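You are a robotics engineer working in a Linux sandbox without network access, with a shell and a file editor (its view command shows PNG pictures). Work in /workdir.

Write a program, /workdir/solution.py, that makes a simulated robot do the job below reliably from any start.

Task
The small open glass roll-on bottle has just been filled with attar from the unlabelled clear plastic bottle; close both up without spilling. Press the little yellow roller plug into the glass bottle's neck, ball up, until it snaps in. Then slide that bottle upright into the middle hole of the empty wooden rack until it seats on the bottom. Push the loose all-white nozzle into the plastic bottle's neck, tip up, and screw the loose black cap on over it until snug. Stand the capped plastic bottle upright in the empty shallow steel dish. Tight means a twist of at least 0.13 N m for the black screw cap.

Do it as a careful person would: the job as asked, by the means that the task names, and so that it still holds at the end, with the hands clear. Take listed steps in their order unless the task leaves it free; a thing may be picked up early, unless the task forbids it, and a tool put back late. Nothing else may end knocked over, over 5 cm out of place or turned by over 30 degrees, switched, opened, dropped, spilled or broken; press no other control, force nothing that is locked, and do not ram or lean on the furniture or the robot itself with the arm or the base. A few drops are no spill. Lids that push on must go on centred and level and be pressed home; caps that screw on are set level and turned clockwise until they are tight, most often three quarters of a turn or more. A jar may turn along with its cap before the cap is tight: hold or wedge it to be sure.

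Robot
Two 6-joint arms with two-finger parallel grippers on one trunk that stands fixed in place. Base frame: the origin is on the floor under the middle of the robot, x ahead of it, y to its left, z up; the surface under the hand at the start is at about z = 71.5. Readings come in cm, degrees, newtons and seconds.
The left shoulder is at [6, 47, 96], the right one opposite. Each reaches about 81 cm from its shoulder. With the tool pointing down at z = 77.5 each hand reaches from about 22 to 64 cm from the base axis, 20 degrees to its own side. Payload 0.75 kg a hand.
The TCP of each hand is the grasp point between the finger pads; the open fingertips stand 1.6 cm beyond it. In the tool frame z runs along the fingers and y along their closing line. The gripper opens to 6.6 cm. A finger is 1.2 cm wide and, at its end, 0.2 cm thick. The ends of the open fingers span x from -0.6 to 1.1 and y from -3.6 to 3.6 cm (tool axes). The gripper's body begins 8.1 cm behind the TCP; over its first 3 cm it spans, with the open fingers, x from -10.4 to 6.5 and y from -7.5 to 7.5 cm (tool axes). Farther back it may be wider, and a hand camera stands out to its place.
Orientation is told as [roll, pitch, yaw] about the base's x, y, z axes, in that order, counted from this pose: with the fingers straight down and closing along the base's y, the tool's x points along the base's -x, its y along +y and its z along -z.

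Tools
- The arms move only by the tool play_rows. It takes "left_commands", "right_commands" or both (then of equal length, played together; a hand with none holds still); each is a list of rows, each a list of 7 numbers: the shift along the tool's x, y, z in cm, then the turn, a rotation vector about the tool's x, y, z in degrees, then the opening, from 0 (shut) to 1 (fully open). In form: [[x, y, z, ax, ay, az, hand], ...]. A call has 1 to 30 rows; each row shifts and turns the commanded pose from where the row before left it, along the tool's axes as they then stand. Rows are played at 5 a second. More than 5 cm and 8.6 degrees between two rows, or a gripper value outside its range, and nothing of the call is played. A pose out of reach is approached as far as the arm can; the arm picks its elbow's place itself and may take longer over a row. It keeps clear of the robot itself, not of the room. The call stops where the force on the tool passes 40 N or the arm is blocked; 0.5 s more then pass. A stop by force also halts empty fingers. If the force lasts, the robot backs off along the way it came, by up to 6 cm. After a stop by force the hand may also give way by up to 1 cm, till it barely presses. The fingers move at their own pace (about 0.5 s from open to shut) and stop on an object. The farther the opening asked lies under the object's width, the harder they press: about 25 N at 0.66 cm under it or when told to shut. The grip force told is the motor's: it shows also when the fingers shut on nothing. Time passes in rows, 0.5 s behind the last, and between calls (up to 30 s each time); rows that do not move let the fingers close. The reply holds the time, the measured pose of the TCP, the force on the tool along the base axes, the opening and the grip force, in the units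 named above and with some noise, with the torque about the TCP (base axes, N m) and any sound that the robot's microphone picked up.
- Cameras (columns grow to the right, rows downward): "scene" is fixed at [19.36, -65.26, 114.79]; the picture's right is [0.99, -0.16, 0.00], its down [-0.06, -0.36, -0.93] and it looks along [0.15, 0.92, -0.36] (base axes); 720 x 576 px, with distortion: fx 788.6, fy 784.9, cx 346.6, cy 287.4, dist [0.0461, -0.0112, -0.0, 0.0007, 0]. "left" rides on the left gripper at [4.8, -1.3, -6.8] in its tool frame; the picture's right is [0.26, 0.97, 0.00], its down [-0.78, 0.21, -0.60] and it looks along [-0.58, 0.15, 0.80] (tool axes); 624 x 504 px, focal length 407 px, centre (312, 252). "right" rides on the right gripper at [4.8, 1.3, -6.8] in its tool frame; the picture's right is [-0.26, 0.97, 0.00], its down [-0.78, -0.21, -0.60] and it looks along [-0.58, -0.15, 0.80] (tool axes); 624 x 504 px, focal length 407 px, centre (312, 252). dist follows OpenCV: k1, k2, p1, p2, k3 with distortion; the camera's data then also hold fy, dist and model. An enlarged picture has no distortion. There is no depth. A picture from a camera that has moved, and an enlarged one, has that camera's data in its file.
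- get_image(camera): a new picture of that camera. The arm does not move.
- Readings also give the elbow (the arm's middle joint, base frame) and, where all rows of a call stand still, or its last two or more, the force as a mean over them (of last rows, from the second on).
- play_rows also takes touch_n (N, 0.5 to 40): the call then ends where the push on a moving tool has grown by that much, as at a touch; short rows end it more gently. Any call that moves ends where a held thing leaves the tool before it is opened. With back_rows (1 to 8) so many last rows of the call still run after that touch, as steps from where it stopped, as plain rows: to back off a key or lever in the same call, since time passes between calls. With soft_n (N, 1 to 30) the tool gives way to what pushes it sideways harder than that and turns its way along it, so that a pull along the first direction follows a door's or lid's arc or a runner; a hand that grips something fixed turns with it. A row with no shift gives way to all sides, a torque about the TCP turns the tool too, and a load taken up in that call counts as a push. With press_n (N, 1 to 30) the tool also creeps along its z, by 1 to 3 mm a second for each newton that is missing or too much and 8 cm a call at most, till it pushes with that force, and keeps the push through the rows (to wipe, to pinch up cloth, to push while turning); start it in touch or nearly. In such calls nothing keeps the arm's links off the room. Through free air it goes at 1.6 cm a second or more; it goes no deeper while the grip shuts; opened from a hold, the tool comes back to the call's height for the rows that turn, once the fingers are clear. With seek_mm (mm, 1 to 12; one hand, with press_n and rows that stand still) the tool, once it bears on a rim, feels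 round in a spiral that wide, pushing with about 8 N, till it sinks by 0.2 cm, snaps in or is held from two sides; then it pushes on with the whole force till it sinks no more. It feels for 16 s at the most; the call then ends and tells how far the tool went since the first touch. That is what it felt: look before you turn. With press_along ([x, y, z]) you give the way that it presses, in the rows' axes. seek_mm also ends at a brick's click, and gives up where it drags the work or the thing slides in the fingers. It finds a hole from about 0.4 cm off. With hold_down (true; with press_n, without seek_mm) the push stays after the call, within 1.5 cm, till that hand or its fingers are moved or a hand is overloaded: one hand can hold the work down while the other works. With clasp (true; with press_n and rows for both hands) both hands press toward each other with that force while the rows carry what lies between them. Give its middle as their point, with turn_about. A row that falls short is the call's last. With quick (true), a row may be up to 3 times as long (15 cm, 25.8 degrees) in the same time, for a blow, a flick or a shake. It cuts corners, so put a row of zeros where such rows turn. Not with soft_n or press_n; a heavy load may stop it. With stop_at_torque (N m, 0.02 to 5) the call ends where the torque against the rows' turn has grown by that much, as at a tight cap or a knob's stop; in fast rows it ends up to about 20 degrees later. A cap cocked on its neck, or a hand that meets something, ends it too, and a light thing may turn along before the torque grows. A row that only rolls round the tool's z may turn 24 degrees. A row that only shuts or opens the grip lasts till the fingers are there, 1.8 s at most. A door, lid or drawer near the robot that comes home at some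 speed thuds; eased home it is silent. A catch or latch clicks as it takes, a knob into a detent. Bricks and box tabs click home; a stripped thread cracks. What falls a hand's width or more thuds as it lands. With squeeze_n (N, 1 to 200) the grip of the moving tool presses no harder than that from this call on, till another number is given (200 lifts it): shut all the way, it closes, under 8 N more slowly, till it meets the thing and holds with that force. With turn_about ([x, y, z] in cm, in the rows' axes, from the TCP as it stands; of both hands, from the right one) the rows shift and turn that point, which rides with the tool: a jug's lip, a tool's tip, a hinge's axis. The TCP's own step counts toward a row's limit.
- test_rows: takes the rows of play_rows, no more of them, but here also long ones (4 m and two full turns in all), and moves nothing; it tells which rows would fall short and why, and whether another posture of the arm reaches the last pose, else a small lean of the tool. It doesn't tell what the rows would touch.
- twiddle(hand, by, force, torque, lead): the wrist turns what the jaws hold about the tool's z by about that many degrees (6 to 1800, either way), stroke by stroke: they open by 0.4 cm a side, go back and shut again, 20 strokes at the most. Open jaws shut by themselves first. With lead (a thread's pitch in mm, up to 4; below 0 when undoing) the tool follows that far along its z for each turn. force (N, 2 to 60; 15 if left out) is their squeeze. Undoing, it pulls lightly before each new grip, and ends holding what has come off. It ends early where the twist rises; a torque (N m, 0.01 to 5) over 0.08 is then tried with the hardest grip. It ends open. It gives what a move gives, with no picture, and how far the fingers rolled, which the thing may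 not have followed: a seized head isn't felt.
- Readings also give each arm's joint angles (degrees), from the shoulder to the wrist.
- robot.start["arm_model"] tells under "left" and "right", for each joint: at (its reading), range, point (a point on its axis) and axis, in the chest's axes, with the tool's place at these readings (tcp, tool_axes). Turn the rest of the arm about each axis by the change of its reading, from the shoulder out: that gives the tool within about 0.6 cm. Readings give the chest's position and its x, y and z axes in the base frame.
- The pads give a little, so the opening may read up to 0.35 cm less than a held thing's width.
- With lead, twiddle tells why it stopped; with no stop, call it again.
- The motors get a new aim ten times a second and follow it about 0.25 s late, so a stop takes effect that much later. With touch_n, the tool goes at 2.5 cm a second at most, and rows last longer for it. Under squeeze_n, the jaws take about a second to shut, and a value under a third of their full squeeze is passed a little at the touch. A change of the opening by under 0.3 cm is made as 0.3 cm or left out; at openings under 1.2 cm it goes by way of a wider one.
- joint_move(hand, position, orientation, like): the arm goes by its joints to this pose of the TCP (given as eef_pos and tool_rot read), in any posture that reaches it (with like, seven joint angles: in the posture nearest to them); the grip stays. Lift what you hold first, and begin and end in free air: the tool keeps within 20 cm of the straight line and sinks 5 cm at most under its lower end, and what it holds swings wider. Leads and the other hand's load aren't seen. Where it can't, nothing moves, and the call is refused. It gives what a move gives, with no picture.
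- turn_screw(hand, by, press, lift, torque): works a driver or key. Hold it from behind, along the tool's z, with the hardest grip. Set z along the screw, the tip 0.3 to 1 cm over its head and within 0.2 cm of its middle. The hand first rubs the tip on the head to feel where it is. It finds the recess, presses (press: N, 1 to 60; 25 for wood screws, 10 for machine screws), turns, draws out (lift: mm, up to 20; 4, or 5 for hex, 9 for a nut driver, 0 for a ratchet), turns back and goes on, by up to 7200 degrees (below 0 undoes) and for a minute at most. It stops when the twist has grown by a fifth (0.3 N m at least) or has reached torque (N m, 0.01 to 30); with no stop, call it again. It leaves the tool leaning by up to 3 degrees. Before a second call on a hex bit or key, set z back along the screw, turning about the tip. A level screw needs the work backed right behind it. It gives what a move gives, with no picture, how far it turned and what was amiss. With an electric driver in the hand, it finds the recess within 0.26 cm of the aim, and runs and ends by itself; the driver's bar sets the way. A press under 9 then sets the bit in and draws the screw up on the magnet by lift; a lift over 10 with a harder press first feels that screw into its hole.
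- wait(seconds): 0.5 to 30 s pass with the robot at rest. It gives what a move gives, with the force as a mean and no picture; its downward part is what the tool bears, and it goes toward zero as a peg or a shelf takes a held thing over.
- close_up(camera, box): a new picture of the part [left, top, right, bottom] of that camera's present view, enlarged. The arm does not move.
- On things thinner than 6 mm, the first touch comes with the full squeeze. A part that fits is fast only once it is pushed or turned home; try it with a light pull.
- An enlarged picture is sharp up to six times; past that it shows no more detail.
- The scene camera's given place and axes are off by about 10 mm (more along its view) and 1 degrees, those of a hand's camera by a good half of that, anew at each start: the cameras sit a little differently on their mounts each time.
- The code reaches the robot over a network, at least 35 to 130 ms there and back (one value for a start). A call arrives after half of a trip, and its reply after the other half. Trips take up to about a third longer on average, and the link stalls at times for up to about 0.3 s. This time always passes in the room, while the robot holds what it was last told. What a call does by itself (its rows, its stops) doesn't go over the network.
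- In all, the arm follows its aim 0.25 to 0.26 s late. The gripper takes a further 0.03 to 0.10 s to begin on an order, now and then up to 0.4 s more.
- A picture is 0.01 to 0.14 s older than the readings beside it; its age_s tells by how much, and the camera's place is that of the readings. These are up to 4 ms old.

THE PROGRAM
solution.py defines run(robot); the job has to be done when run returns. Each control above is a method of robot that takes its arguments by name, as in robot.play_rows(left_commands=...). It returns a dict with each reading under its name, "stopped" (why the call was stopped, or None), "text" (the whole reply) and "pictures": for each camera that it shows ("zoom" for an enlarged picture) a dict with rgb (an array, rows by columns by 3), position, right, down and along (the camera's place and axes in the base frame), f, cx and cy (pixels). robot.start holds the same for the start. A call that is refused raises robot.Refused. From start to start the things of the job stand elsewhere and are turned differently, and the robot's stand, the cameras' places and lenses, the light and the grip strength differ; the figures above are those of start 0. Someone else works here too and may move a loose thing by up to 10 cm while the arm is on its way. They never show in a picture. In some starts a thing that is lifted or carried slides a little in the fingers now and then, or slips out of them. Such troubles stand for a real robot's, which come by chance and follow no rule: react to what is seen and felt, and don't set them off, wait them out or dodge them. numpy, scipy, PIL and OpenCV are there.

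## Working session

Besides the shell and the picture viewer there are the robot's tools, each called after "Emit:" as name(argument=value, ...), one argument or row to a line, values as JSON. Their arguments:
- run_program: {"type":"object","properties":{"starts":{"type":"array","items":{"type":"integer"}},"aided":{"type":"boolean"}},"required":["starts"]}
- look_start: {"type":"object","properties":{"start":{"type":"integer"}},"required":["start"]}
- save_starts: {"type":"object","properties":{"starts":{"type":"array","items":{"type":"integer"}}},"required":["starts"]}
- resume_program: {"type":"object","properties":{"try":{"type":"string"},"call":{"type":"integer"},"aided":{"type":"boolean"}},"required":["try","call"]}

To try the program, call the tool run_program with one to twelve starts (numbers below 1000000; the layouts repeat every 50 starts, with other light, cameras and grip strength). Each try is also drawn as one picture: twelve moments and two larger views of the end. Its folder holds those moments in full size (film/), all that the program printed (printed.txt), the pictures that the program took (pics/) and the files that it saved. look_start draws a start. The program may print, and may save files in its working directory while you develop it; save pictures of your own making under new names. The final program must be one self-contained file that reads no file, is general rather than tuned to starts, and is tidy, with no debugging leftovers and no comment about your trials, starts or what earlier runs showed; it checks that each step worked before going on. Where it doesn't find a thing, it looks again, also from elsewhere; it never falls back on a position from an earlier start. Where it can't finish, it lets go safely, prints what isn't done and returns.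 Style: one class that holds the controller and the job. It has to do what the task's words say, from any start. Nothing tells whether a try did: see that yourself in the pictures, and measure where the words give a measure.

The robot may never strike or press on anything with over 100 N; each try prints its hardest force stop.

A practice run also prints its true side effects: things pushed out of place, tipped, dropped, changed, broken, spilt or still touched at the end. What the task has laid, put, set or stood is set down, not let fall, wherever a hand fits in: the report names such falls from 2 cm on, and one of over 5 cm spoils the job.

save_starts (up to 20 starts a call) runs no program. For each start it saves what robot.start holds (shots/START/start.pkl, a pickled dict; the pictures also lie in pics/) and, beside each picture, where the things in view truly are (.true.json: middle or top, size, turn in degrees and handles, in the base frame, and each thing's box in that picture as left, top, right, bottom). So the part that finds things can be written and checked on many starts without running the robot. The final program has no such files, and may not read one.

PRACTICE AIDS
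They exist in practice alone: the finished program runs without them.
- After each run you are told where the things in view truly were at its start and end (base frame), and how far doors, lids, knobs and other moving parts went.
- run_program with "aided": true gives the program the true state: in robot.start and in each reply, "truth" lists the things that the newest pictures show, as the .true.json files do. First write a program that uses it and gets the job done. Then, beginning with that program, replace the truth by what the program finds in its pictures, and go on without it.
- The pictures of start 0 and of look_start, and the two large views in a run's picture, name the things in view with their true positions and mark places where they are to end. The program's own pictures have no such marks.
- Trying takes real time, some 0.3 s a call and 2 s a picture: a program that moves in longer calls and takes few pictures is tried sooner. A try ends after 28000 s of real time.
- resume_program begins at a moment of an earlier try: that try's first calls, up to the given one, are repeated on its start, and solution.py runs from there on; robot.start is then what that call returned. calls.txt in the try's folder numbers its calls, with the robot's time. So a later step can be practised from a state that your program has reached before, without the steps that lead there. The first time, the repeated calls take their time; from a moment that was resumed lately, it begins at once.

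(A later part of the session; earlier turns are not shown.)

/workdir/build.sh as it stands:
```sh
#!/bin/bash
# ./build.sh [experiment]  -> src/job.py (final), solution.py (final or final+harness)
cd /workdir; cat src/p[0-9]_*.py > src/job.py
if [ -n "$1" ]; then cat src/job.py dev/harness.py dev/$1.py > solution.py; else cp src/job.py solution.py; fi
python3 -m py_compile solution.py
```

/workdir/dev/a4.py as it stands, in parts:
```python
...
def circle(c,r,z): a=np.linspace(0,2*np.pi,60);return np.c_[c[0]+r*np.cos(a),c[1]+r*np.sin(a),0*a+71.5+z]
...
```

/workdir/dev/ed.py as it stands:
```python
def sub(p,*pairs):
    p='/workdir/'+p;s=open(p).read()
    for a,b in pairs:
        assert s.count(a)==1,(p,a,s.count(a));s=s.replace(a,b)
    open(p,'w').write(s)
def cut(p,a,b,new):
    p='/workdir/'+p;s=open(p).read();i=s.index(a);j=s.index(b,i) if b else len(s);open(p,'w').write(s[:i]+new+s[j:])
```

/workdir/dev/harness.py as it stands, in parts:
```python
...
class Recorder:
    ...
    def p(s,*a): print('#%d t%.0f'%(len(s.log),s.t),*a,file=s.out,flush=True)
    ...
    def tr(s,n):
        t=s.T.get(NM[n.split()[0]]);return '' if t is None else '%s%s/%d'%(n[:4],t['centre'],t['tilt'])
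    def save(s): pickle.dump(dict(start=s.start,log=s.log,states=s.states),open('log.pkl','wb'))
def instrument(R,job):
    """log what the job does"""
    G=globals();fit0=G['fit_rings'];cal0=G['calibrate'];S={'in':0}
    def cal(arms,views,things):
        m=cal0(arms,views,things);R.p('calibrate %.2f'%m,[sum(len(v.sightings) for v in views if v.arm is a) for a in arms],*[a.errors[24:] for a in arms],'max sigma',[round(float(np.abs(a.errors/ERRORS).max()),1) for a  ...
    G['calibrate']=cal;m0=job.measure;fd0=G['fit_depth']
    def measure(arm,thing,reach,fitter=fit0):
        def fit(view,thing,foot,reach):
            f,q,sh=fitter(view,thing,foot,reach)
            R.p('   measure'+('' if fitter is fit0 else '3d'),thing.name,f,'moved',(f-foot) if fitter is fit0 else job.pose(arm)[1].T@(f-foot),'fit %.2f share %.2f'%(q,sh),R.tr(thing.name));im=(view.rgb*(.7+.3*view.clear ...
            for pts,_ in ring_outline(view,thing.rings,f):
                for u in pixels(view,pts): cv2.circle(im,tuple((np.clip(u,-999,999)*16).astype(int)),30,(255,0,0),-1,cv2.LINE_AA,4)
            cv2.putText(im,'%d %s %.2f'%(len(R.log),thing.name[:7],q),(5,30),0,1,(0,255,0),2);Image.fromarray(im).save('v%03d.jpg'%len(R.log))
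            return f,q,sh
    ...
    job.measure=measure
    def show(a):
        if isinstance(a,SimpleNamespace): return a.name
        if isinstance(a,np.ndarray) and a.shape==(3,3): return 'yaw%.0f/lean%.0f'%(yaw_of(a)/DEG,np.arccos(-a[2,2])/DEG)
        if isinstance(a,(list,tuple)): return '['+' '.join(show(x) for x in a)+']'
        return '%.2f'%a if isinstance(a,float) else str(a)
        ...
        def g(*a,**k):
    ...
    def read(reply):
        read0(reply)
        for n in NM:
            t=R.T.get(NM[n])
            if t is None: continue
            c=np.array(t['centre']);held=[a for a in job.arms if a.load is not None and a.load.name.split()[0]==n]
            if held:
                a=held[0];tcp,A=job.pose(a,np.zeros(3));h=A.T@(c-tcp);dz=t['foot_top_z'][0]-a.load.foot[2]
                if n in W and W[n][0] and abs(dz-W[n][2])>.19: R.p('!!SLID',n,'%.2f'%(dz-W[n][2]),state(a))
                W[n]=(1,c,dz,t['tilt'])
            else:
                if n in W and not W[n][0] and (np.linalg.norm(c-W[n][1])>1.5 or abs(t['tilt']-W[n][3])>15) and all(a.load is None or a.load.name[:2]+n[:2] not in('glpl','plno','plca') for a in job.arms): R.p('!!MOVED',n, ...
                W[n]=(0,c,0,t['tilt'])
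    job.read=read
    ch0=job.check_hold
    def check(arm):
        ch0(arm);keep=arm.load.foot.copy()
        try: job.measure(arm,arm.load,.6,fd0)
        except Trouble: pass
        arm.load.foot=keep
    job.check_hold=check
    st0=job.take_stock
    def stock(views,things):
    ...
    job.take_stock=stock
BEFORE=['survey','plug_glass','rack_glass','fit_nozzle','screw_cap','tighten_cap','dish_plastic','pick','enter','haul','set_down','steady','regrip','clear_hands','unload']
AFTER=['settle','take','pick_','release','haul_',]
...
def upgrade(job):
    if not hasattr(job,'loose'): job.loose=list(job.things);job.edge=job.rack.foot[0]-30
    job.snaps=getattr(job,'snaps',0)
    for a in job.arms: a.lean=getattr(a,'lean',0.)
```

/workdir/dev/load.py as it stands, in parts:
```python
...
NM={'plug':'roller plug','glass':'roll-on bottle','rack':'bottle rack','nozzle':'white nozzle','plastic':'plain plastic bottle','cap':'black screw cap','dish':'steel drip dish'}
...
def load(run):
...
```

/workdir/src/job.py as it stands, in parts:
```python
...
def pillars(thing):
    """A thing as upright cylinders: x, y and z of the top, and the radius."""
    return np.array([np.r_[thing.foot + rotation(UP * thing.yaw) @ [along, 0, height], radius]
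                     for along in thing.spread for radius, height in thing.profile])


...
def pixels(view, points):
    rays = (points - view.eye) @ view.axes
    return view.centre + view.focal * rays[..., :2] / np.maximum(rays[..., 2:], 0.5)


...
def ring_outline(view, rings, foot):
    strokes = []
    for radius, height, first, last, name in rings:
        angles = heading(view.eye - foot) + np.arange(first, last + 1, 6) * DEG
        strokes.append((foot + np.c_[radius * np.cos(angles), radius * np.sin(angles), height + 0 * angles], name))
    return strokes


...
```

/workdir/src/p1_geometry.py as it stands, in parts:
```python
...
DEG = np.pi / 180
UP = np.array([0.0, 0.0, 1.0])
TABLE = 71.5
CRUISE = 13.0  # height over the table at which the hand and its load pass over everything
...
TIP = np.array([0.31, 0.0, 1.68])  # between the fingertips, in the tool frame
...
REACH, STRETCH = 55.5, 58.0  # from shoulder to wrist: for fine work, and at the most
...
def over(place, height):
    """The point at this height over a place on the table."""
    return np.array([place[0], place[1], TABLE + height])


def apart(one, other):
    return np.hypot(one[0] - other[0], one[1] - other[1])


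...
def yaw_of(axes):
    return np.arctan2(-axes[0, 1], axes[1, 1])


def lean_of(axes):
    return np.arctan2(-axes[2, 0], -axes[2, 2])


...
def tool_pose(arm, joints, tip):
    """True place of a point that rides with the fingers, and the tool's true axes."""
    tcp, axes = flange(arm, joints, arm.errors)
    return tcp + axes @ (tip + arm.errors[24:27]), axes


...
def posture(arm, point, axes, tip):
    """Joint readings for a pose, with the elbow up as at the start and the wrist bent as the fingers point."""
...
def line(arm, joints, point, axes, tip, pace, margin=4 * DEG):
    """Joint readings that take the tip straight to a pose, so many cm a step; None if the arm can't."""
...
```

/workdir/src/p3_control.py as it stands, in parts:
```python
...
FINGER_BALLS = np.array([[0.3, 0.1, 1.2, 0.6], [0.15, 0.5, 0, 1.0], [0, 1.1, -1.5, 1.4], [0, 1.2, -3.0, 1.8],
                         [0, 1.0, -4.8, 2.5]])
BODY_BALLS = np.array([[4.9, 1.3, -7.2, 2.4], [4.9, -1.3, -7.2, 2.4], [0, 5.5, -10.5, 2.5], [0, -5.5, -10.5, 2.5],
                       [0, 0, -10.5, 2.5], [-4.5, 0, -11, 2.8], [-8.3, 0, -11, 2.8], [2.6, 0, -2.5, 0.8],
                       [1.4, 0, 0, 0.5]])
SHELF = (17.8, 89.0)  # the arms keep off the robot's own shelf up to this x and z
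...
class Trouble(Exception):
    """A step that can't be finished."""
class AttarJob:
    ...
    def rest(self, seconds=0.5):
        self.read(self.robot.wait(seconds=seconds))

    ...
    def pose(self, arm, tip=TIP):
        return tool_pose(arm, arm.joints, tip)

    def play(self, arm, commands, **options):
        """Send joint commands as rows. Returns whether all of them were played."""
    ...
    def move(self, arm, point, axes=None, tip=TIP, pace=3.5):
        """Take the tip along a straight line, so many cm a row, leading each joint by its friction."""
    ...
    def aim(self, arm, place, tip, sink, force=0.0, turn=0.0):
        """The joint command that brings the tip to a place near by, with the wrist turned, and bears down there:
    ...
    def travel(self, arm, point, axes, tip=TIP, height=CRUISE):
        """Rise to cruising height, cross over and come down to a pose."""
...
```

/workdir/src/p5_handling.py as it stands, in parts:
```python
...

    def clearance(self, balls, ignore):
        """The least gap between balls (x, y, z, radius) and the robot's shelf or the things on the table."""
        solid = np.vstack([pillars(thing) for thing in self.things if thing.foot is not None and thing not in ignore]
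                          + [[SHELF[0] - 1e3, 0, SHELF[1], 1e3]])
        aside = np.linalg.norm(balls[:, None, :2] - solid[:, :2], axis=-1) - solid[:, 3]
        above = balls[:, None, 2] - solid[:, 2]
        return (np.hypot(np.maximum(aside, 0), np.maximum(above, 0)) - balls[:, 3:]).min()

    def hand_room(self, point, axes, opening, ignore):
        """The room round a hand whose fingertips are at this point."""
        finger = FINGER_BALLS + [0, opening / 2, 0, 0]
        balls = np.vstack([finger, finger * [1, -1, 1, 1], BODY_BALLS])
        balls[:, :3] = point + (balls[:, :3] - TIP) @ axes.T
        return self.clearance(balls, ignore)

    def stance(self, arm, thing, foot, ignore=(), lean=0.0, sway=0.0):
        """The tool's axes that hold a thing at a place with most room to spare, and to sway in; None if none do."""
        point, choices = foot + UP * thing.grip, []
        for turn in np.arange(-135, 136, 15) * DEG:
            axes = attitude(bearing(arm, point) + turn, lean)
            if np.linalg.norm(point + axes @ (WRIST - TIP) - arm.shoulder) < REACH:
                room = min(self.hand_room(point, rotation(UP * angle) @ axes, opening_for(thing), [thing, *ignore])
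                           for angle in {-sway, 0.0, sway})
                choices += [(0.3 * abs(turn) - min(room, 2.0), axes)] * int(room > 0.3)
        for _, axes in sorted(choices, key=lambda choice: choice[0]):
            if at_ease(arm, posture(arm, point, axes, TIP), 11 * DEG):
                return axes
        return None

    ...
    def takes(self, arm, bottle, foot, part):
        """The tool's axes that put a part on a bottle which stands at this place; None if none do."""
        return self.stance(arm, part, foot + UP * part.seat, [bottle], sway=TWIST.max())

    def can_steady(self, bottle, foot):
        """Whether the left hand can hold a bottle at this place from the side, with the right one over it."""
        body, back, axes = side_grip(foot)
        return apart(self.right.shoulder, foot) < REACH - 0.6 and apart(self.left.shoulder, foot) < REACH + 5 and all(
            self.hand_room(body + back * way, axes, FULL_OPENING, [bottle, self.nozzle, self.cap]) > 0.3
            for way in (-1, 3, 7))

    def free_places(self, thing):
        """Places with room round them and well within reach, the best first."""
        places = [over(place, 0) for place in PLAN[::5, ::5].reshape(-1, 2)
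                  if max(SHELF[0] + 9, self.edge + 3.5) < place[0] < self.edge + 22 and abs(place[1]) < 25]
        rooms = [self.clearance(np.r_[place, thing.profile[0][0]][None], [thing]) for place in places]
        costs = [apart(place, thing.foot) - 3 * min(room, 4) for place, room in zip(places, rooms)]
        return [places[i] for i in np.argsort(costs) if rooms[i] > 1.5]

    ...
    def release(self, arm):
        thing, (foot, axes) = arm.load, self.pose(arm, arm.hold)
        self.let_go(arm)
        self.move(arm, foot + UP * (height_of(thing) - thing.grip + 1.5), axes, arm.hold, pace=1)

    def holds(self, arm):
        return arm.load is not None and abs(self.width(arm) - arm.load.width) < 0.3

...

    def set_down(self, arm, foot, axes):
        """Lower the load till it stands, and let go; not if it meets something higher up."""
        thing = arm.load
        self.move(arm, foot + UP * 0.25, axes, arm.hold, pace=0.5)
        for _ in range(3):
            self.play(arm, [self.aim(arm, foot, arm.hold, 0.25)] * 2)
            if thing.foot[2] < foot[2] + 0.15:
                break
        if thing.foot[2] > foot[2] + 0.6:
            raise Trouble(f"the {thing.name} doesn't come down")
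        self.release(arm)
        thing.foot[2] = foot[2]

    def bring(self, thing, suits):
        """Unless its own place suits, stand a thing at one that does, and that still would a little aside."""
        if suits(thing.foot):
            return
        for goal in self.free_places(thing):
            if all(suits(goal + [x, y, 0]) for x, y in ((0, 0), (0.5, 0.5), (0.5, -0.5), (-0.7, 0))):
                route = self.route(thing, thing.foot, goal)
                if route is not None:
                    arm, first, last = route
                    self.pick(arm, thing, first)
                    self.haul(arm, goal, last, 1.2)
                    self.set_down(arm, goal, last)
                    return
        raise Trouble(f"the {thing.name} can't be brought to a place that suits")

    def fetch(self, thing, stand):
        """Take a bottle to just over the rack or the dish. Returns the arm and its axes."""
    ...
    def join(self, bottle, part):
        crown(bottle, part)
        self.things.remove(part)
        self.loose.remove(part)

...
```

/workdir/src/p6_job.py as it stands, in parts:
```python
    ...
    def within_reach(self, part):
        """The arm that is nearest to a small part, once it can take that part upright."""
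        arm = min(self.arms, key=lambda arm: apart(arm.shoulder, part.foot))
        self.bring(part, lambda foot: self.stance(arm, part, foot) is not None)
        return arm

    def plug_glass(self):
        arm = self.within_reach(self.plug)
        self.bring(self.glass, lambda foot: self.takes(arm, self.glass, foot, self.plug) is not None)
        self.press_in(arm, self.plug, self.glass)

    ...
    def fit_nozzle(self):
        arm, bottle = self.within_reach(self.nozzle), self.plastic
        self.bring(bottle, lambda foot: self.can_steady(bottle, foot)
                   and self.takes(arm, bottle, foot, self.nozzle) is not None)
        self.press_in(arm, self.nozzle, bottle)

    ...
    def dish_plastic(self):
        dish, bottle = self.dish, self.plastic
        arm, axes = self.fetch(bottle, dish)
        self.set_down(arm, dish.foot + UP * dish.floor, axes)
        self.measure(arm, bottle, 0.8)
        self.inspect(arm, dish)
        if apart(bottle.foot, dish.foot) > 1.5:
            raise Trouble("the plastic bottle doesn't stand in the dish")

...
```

```bash
cd /workdir/dev && python3 - <<'E'
from ed import sub, cut
cut('src/p5_handling.py','    def set_down(','    def bring(','''    def lower(self, arm, foot, axes):
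        """Lower the load till it stands. Returns how far above the place it has come to rest."""
        self.move(arm, foot + UP * 0.25, axes, arm.hold, pace=0.5)
        for _ in range(3):
            self.play(arm, [self.aim(arm, foot, arm.hold, 0.25)] * 2)
            if arm.load.foot[2] < foot[2] + 0.15:
                break
        return arm.load.foot[2] - foot[2]

    def set_down(self, arm, foot, axes, leeway=np.inf):
        thing = arm.load
        if self.lower(arm, foot, axes) > leeway:
            raise Trouble(f"the {thing.name} doesn't come down")
        self.release(arm)
        thing.foot[2] = foot[2]

''')
sub('src/p6_job.py',("dish.foot + UP * dish.floor, axes)","dish.foot + UP * dish.floor, axes, 0.6)"))
E
cd ..; ./build.sh; cd dev; cat > plan.py <<'E'
from load import *
import json
L=json.load(open('/workdir/layouts.json'));D=pickle.load(open('/workdir/runs/038_start209/log.pkl','rb'))
def sh(A): return '%d/%d'%(yaw_of(A)/DEG,round(lean_of(A)/DEG))
class Mock(AttarJob):
    def pick(s,arm,t,A,tip=TIP): arm.load=t;s.out.append('%s:%s%s'%(arm.name[0].upper(),t.name[:3],'' if abs(lean_of(A))<.01 else '^%d'%round(lean_of(A)/DEG)));s.A=A
    def haul(s,arm,g,A,above):
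        t=arm.load
        for height in (above, 4.0, CRUISE - 1.5):
            way = np.linspace(over(t.foot, height), over(g, height), 12)
            if height >= above and s.clearance(np.c_[way, [t.profile[0][0]] * 12], [t]) > 0.7 and all(s.hand_room(f + UP * t.grip, turn, t.width, [t]) > 1 for f in way for turn in (s.A, A)): break
        s.out[-1]+='>(%d,%d)h%d'%(g[0],g[1],height);t.foot=g.copy()
    def set_down(s,arm,f,A,l=0): arm.load.foot=f.copy();arm.load=None
    def inspect(s,*a): pass
    def check_hold(s,*a): pass
    def press_in(s,arm,part,bottle):
        assert s.stance(arm,part,part.foot) is not None and s.takes(arm,bottle,bottle.foot,part) is not None
        s.out.append('%s[%s]'%(arm.name[0].upper(),part.name[:3]));s.join(bottle,part)
for k in (sys.argv[1:] or L):
    j=Mock(SimpleNamespace(start=D['start']));j.out=[];t0=time.time()
    for n in NM: getattr(j,n).foot=over(L[k][n],0)
    j.rack.yaw=np.pi/2;j.edge=j.rack.foot[0]-30
    try:
        j.plug_glass();a,A=j.fetch(j.glass,j.rack);j.set_down(a,j.rack.foot+UP*.8,A);j.fit_nozzle()
        a=j.within_reach(j.cap);b=j.plastic;j.bring(b,lambda f:j.can_steady(b,f) and apart(a.shoulder,f)<REACH);j.out.append(a.name[0].upper()+'[cap]');j.join(b,j.cap)
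        j.bring(b,lambda f:j.can_steady(b,f));j.fetch(b,j.dish)
    except Trouble as e: j.out.append('TROUBLE %s'%e)
    print(k,' '.join(j.out),'%.0fs'%(time.time()-t0))
E
python3 plan.py
```

```text
0 L[plu] L:gla^15>(53,11)h11 L:pla>(28,2)h1 L[noz] R[cap] R:pla^15>(49,-6)h11 1s
1 L[plu] L:gla^20>(53,6)h11 R:pla>(27,-2)h1 L[noz] R[cap] R:pla>(49,-13)h11 1s
2 L[plu] L:gla>(48,11)h11 L[noz] R[cap] R:pla^10>(44,-6)h11 0s
3 R:gla>(26,-2)h1 L[plu] L:gla^10>(48,6)h11 L[noz] R[cap] R:pla>(44,-11)h11 1s
4 R:gla>(27,-2)h1 L[plu] L:gla^10>(48,6)h11 R:pla>(29,-1)h1 L[noz] R[cap] R:pla>(44,-11)h11 1s
5 L[plu] L:gla>(48,11)h11 R:pla>(31,0)h1 L[noz] R[cap] R:pla^10>(44,-6)h11 1s
6 L[plu] L:gla>(48,16)h11 R:pla>(26,0)h11 L[noz] R[cap] R:pla^15>(44,-1)h11 0s
7 L:gla^10>(39,4)h1 L[plu] L:gla>(48,11)h11 R:pla>(26,-2)h1 L[noz] R[cap] R:pla^10>(44,-6)h11 1s
8 L[plu] L:gla^25>(58,11)h11 R:pla>(31,0)h1 L[noz] R[cap] R:pla^25>(54,-6)h11 1s
9 R:gla>(27,-2)h1 L[plu] L:gla^20>(53,6)h11 R:pla>(32,0)h1 L[noz] R[cap] R:pla>(48,-13)h11 1s
10 L[plu] L:gla>(48,16)h11 R:pla>(26,0)h1 L[noz] R[cap] R:pla^15>(44,-1)h11 0s
11 L[plu] L:gla>(48,16)h11 L:pla>(26,3)h1 L[noz] R[cap] R:pla^15>(44,-1)h11 0s
12 L[plu] L:gla>(48,11)h11 R:pla>(26,-2)h1 L[noz] R[cap] R:pla^10>(44,-6)h11 0s
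13 L[plu] L:gla^10>(48,6)h11 R:pla>(31,0)h1 L[noz] R[cap] R:pla>(44,-16)h11 1s
14 L[plu] L:gla^10>(53,16)h11 L[noz] R[cap] R:pla^25>(49,-1)h11 0s
15 L:gla>(26,12)h11 L[plu] L:gla^10>(48,6)h11 R:pla>(26,-2)h1 L[noz] R[cap] R:pla>(44,-11)h11 1s
16 R:gla^35>(26,-1)h11 L[plu] L:gla>(48,11)h11 L:pla>(26,3)h1 L[noz] R[cap] R:pla>(43,-16)h11 1s
17 L[plu] L:gla^10>(53,16)h11 L:pla>(32,0)h1 L[noz] R[cap] R:pla^25>(49,-1)h11 1s
18 L:gla^15>(40,5)h1 L[plu] L:gla^15>(53,11)h11 R:pla>(27,-2)h1 L[noz] R[cap] R:pla^15>(49,-6)h11 1s
19 L[plu] L:gla^10>(48,6)h11 R:pla>(26,-2)h1 L[noz] R[cap] R:pla>(43,-19)h11 1s
20 L[plu] L:gla^10>(53,16)h11 R:pla>(32,0)h11 L[noz] R[cap] R:pla^25>(49,-1)h11 1s
21 L[plu] L:gla>(48,11)h11 R:pla>(27,-2)h11 L[noz] R[cap] R:pla^10>(44,-6)h11 1s
22 L[plu] L:gla>(48,11)h11 L[noz] R[cap] R:pla^10>(44,-6)h11 0s
23 L[plu] L:gla>(48,16)h11 L:pla>(28,2)h1 L[noz] R[cap] R:pla^15>(44,-1)h11 0s
24 R:gla>(31,0)h1 L[plu] L:gla^15>(53,11)h11 R:pla>(27,-2)h1 L[noz] R[cap] R:pla^15>(49,-6)h11 1s
25 L[plu] L:gla>(48,16)h11 L:pla>(26,3)h1 L[noz] R[cap] R:pla^15>(44,-1)h11 0s
26 L:gla>(26,10)h11 L[plu] L:gla^10>(48,6)h11 L:pla>(32,0)h1 L[noz] R[cap] R:pla>(44,-11)h11 1s
27 L[plu] L:gla^15>(53,11)h11 R:pla>(32,0)h1 L[noz] R[cap] R:pla^15>(49,-6)h11 1s
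28 R:gla>(33,0)h1 L[plu] L:gla^20>(53,6)h11 R:pla^15>(32,0)h1 L[noz] R[cap] R:pla^10>(49,-11)h11 1s
29 L[plu] L:gla>(48,11)h11 L:pla>(32,0)h1 L[noz] R[cap] R:pla>(43,-10)h11 1s
30 L[plu] L:gla>(48,16)h11 L:pla>(28,2)h1 L[noz] R[cap] R:pla^10>(43,-4)h11 0s
31 L[plu] L:gla^10>(53,16)h11 L:pla>(32,0)h1 L[noz] R[cap] R:pla^25>(49,-1)h11 1s
32 L:gla>(26,1)h11 L[plu] L:gla>(48,11)h11 R:pla>(27,-2)h11 L[noz] R[cap] R:pla^10>(44,-6)h11 1s
33 L[plu] L:gla>(48,11)h11 L[noz] R[cap] R:pla^10>(44,-6)h11 0s
34 L[plu] L:gla>(48,16)h11 L:pla>(26,3)h4 L[noz] R[cap] R:pla^15>(44,-1)h11 0s
35 L[plu] L:gla^20>(53,6)h11 R:pla>(29,-1)h11 L[noz] R[cap] R:pla^10>(49,-11)h11 1s
36 L[plu] L:gla>(48,11)h11 L:pla>(26,1)h11 L[noz] R[cap] R:pla>(43,-16)h11 0s
37 L[plu] L:gla^15>(53,11)h11 L:pla>(32,0)h1 L[noz] R[cap] R:pla^15>(49,-6)h11 1s
38 L[plu] L:gla>(48,16)h11 L[noz] R[cap] R:pla^15>(44,-1)h11 0s
39 L[plu] L:gla^25>(58,11)h11 R:pla>(32,0)h1 L[noz] R[cap] R:pla^25>(54,-6)h11 1s
40 L[plu] L:gla>(43,6)h11 R:pla>(26,-2)h4 L[noz] R[cap] R:pla>(39,-11)h11 0s
41 L:gla^10>(34,1)h1 L[plu] L:gla^10>(48,6)h11 R:pla>(27,-2)h1 L[noz] R[cap] R:pla>(44,-11)h11 1s
42 L[plu] L:gla^10>(48,6)h11 R:pla>(27,-2)h11 L[noz] R[cap] R:pla>(44,-11)h11 1s
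43 L[plu] L:gla>(48,11)h11 L[noz] R[cap] R:pla^10>(44,-6)h11 0s
44 L[plu] L:gla>(48,11)h11 R:pla>(26,-2)h1 L[noz] R[cap] R:pla^10>(44,-6)h11 1s
45 R:gla>(33,0)h1 L[plu] L:gla^10>(48,6)h11 R:pla>(26,-2)h1 L[noz] R[cap] R:pla>(43,-22)h11 1s
46 L[plu] L:gla^25>(58,11)h11 R:pla>(31,0)h1 L[noz] R[cap] R:pla^25>(54,-6)h11 1s
47 L:gla^15>(26,9)h11 L[plu] L:gla>(48,11)h11 L:pla>(30,1)h1 L[noz] R[cap] R:pla^10>(44,-5)h11 1s
48 L[plu] L:gla>(48,16)h11 R:pla>(26,0)h4 L[noz] R[cap] R:pla^15>(44,-1)h11 1s
49 L[plu] L:gla>(43,16)h11 R:pla>(27,2)h11 L[noz] R[cap] R:pla^10>(39,-1)h11 0s
```

```bash
cd /workdir/dev && python3 - <<'E'
from ed import sub, cut
cut('src/p5_handling.py','    def clearance(','    def stance(','''    def gaps(self, points, ignore):
        """How far points are beside and above each pillar of the things on the table and of the robot's shelf."""
        solid = np.vstack([pillars(thing) for thing in self.things if thing.foot is not None and thing not in ignore]
                          + [[SHELF[0] - 1e3, 0, SHELF[1], 1e3]])
        aside = np.linalg.norm(points[:, None, :2] - solid[:, :2], axis=-1) - solid[:, 3]
        return aside, points[:, None, 2] - solid[:, 2]

    def thing_room(self, thing, foot):
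        aside, above = self.gaps(foot[None], [thing])
        return np.maximum(aside - thing.profile[0][0], above).min()

    def hand_room(self, point, axes, opening, ignore):
        """The room round a hand whose fingertips are at this point."""
        finger = FINGER_BALLS + [0, opening / 2, 0, 0]
        balls = np.vstack([finger, finger * [1, -1, 1, 1], BODY_BALLS])
        aside, above = np.maximum(self.gaps(point + (balls[:, :3] - TIP) @ axes.T, ignore), 0)
        return (np.hypot(aside, above) - balls[:, 3:]).min()

''')
sub('src/p5_handling.py',("rooms = [self.clearance(np.r_[place, thing.profile[0][0]][None], [thing]) for place in places]","rooms = [self.thing_room(thing, place) for place in places]"),
("costs = [apart(place, thing.foot) - 3 * min(room, 4) for place, room in zip(places, rooms)]","""costs = [apart(place, thing.foot) - 3 * min(room, 4) - 2 * min(place[0] - SHELF[0], 11)
                 for place, room in zip(places, rooms)]"""))
cut('src/p5_handling.py','    def haul(','    def lower(','''    def headroom(self, arm, goal, axes, least):
        """The least height, from this one up, at which the load and the hand pass everything on the way to a goal."""
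        thing = arm.load
        path = line(arm, arm.joints, over(goal, thing.foot[2] - TABLE), axes, arm.hold, 1.0)
        poses = [tool_pose(arm, joints, arm.hold) for joints in ([] if path is None else path)]
        for height in np.arange(least, CRUISE - 1.5):
            if poses and all(self.thing_room(thing, over(foot, height)) > 1 and self.hand_room(
                    over(foot, height + thing.grip), turn, thing.width, [thing]) > 0.5 for foot, turn in poses):
                return height
        return max(least, CRUISE - 1.5)

    def haul(self, arm, goal, axes, above):
        """Take the load to a height over a goal, no higher than the way there needs."""
        self.travel(arm, over(goal, above), axes, arm.hold, self.headroom(arm, goal, axes, above))

''')
cut('dev/plan.py',"    def pick(","    def set_down",'''    def pick(s,arm,t,A,tip=TIP):
        arm.load=t;s.out.append('%s:%s%s'%(arm.name[0].upper(),t.name[:3],'' if abs(lean_of(A))<.01 else '^%d'%round(lean_of(A)/DEG)));arm.hold=TIP+A.T@(-UP*t.grip);arm.joints=posture(arm,t.foot,A,arm.hold)
    def haul(s,arm,g,A,above):
        s.out[-1]+='>(%d,%d)h%d'%(g[0],g[1],s.headroom(arm,g,A,above));arm.load.foot=g.copy()
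''')
cut('dev/harness.py',"    G['calibrate']=cal;m0","    def show(a)",'''    G['calibrate']=cal;m0=job.spot;fd0=G['fit_depth']
    def spot(arm,thing,reach,fitter=fit0):
        def fit(view,thing,foot,reach):
            G['fit_rings']=fit0
            f,q,sh=fitter(view,thing,foot,reach)
            R.p('   measure'+('' if fitter is fit0 else '3d'),thing.name,f,'moved',(f-foot) if fitter is fit0 else job.pose(arm)[1].T@(f-foot),'fit %.2f share %.2f'%(q,sh),R.tr(thing.name));im=(view.rgb*(.7+.3*view.clear[...,None])).astype(np.uint8)
            for pts,_ in ring_outline(view,thing.rings,f):
                for u in pixels(view,pts): cv2.circle(im,tuple((np.clip(u,-999,999)*16).astype(int)),30,(255,0,0),-1,cv2.LINE_AA,4)
            cv2.putText(im,'%d %s %.2f'%(len(R.log),thing.name[:7],q),(5,30),0,1,(0,255,0),2);Image.fromarray(im).save('v%03d.jpg'%len(R.log))
            return f,q,sh
        G['fit_rings']=fit
        try: return m0(arm,thing,reach)
        finally: G['fit_rings']=fit0
    job.spot=spot
''')
cut('dev/harness.py',"    ch0=job.check_hold","    st0=job",'''    pr0=job.place_rack
    def pr(views,*a):
        f=job.rack.foot.copy();pr0(views,*a);R.p('   rack',job.rack.foot-f,[len(v.sightings) for v in views],R.tr('rack'))
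    job.place_rack=pr
''')
sub('dev/harness.py',("'clear_hands','unload']","'clear_hands']"),("    for a in job.arms: a.lean=getattr(a,'lean',0.)","    for a in job.arms: a.origin=getattr(a,'origin',None)"),
("if n in W and W[n][0] and abs(dz-W[n][2])>.19:","if n in W and W[n][0] and abs(dz-W[n][2])>.19 and job.holds(a):"))
E
cd ..; ./build.sh; cd dev; python3 plan.py | sed 's/L\[plu\]/./; s/L\[noz\] R\[cap\]/./' | paste - - | cut -c1-200
```

```text
0 . L:gla^15>(53,11)h4 L:pla>(28,2)h1 . R:pla^15>(49,-6)h2 1s	1 . L:gla^20>(53,6)h4 R:pla>(29,-1)h1 . R:pla>(49,-13)h2 1s
2 . L:gla>(48,11)h4 . R:pla^10>(44,-6)h2 0s	3 R:gla^10>(35,2)h3 . L:gla^10>(48,6)h4 . R:pla>(44,-11)h2 1s
4 R:gla>(28,-1)h1 . L:gla^10>(48,6)h4 R:pla>(29,-1)h1 . R:pla>(44,-11)h2 1s	5 . L:gla>(48,11)h4 R:pla>(31,0)h4 . R:pla^10>(44,-6)h2 1s
6 . L:gla>(48,16)h4 R:pla>(29,1)h4 . R:pla^15>(44,-1)h2 1s	7 L:gla^10>(39,4)h1 . L:gla>(48,11)h4 R:pla>(28,-1)h1 . R:pla^10>(44,-6)h2 1s
8 . L:gla^25>(58,11)h4 R:pla>(31,0)h1 . R:pla^25>(54,-6)h2 1s	9 R:gla>(27,-2)h1 . L:gla^20>(53,6)h10 R:pla>(32,0)h1 . R:pla>(48,-13)h2 1s
10 . L:gla>(48,16)h4 R:pla>(28,1)h1 . R:pla^15>(44,-1)h2 1s	11 . L:gla>(48,16)h4 L:pla>(28,2)h1 . R:pla^15>(44,-1)h2 1s
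12 . L:gla>(48,11)h4 R:pla>(28,-1)h1 . R:pla^10>(44,-6)h2 1s	13 . L:gla^10>(48,6)h4 R:pla>(31,0)h1 . R:pla>(44,-16)h2 1s
14 . L:gla^10>(53,16)h4 . R:pla^25>(49,-1)h2 0s	15 L:gla>(27,13)h1 . L:gla^10>(48,6)h4 R:pla>(28,-1)h1 . R:pla>(44,-11)h2 1s
16 R:gla^35>(28,-1)h1 . L:gla>(48,11)h4 L:pla>(28,2)h1 . R:pla>(43,-16)h2 1s	17 . L:gla^10>(53,16)h10 L:pla>(32,0)h1 . R:pla^25>(49,-1)h2 1s
18 L:gla^15>(40,5)h1 . L:gla^15>(53,11)h4 R:pla>(29,-1)h1 . R:pla^15>(49,-6)h2 1s	19 . L:gla^10>(48,6)h4 R:pla>(28,-1)h1 . R:pla>(43,-19)h2 1s
20 . L:gla^10>(53,16)h4 R:pla>(32,0)h4 . R:pla^25>(49,-1)h2 1s	21 . L:gla>(48,11)h4 R:pla>(29,-1)h4 . R:pla^10>(44,-6)h2 1s
22 . L:gla>(48,11)h4 . R:pla^10>(44,-6)h2 0s	23 . L:gla>(48,16)h4 L:pla>(28,2)h1 . R:pla^15>(44,-1)h2 0s
24 R:gla>(31,0)h1 . L:gla^15>(53,11)h4 R:pla>(29,-1)h1 . R:pla^15>(49,-6)h2 1s	25 . L:gla>(48,16)h4 L:pla>(28,2)h1 . R:pla^15>(44,-1)h2 1s
26 L:gla>(26,10)h5 . L:gla^10>(48,6)h4 L:pla>(32,0)h1 . R:pla>(44,-11)h2 1s	27 . L:gla^15>(53,11)h4 R:pla>(32,0)h1 . R:pla^15>(49,-6)h2 1s
28 R:gla>(33,0)h1 . L:gla^20>(53,6)h4 R:pla^15>(32,0)h1 . R:pla^10>(49,-11)h2 1s	29 . L:gla>(48,11)h4 L:pla>(32,0)h1 . R:pla>(43,-10)h2 1s
30 . L:gla>(48,16)h4 L:pla>(28,2)h1 . R:pla^10>(43,-4)h2 1s	31 . L:gla^10>(53,16)h4 L:pla>(32,0)h1 . R:pla^25>(49,-1)h2 1s
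32 L:gla>(28,1)h2 . L:gla>(48,11)h4 R:pla>(29,-1)h4 . R:pla^10>(44,-6)h2 1s	33 . L:gla>(48,11)h4 . R:pla^10>(44,-6)h2 0s
34 . L:gla>(48,16)h4 L:pla>(28,2)h2 . R:pla^15>(44,-1)h2 1s	35 . L:gla^20>(53,6)h4 R:pla>(29,-1)h4 . R:pla^10>(49,-11)h2 1s
36 . L:gla>(48,11)h4 L:pla>(28,1)h1 . R:pla>(43,-16)h2 1s	37 . L:gla^15>(53,11)h10 L:pla>(32,0)h1 . R:pla^15>(49,-6)h2 1s
38 . L:gla>(48,16)h4 . R:pla^15>(44,-1)h2 0s	39 . L:gla^25>(58,11)h8 R:pla>(32,0)h1 . R:pla^25>(54,-6)h2 1s
40 . L:gla>(43,6)h4 R:pla>(28,-1)h1 . R:pla>(39,-11)h2 0s	41 L:gla^10>(34,1)h1 . L:gla^10>(48,6)h4 R:pla>(28,-1)h1 . R:pla>(44,-11)h2 1s
42 . L:gla^10>(48,6)h4 R:pla>(29,-1)h4 . R:pla>(44,-11)h2 1s	43 . L:gla>(48,11)h4 . R:pla^10>(44,-6)h2 0s
44 . L:gla>(48,11)h4 R:pla>(28,-1)h1 . R:pla^10>(44,-6)h2 1s	45 R:gla>(33,0)h1 . L:gla^10>(48,6)h4 R:pla>(28,-1)h1 . R:pla>(43,-22)h2 1s
46 . L:gla^25>(58,11)h4 R:pla>(31,0)h4 . R:pla^25>(54,-6)h2 1s	47 L:gla^15>(28,10)h1 . L:gla>(48,11)h4 L:pla>(30,1)h1 . R:pla^10>(44,-5)h2 1s
48 . L:gla>(48,16)h4 L:pla>(28,1)h1 . R:pla^15>(44,-1)h2 1s	49 . L:gla>(43,16)h4 R:pla>(28,1)h4 . R:pla^10>(39,-1)h2 0s
```

```bash
cd /workdir && ./build.sh x_a
```

```text
(no output)
```

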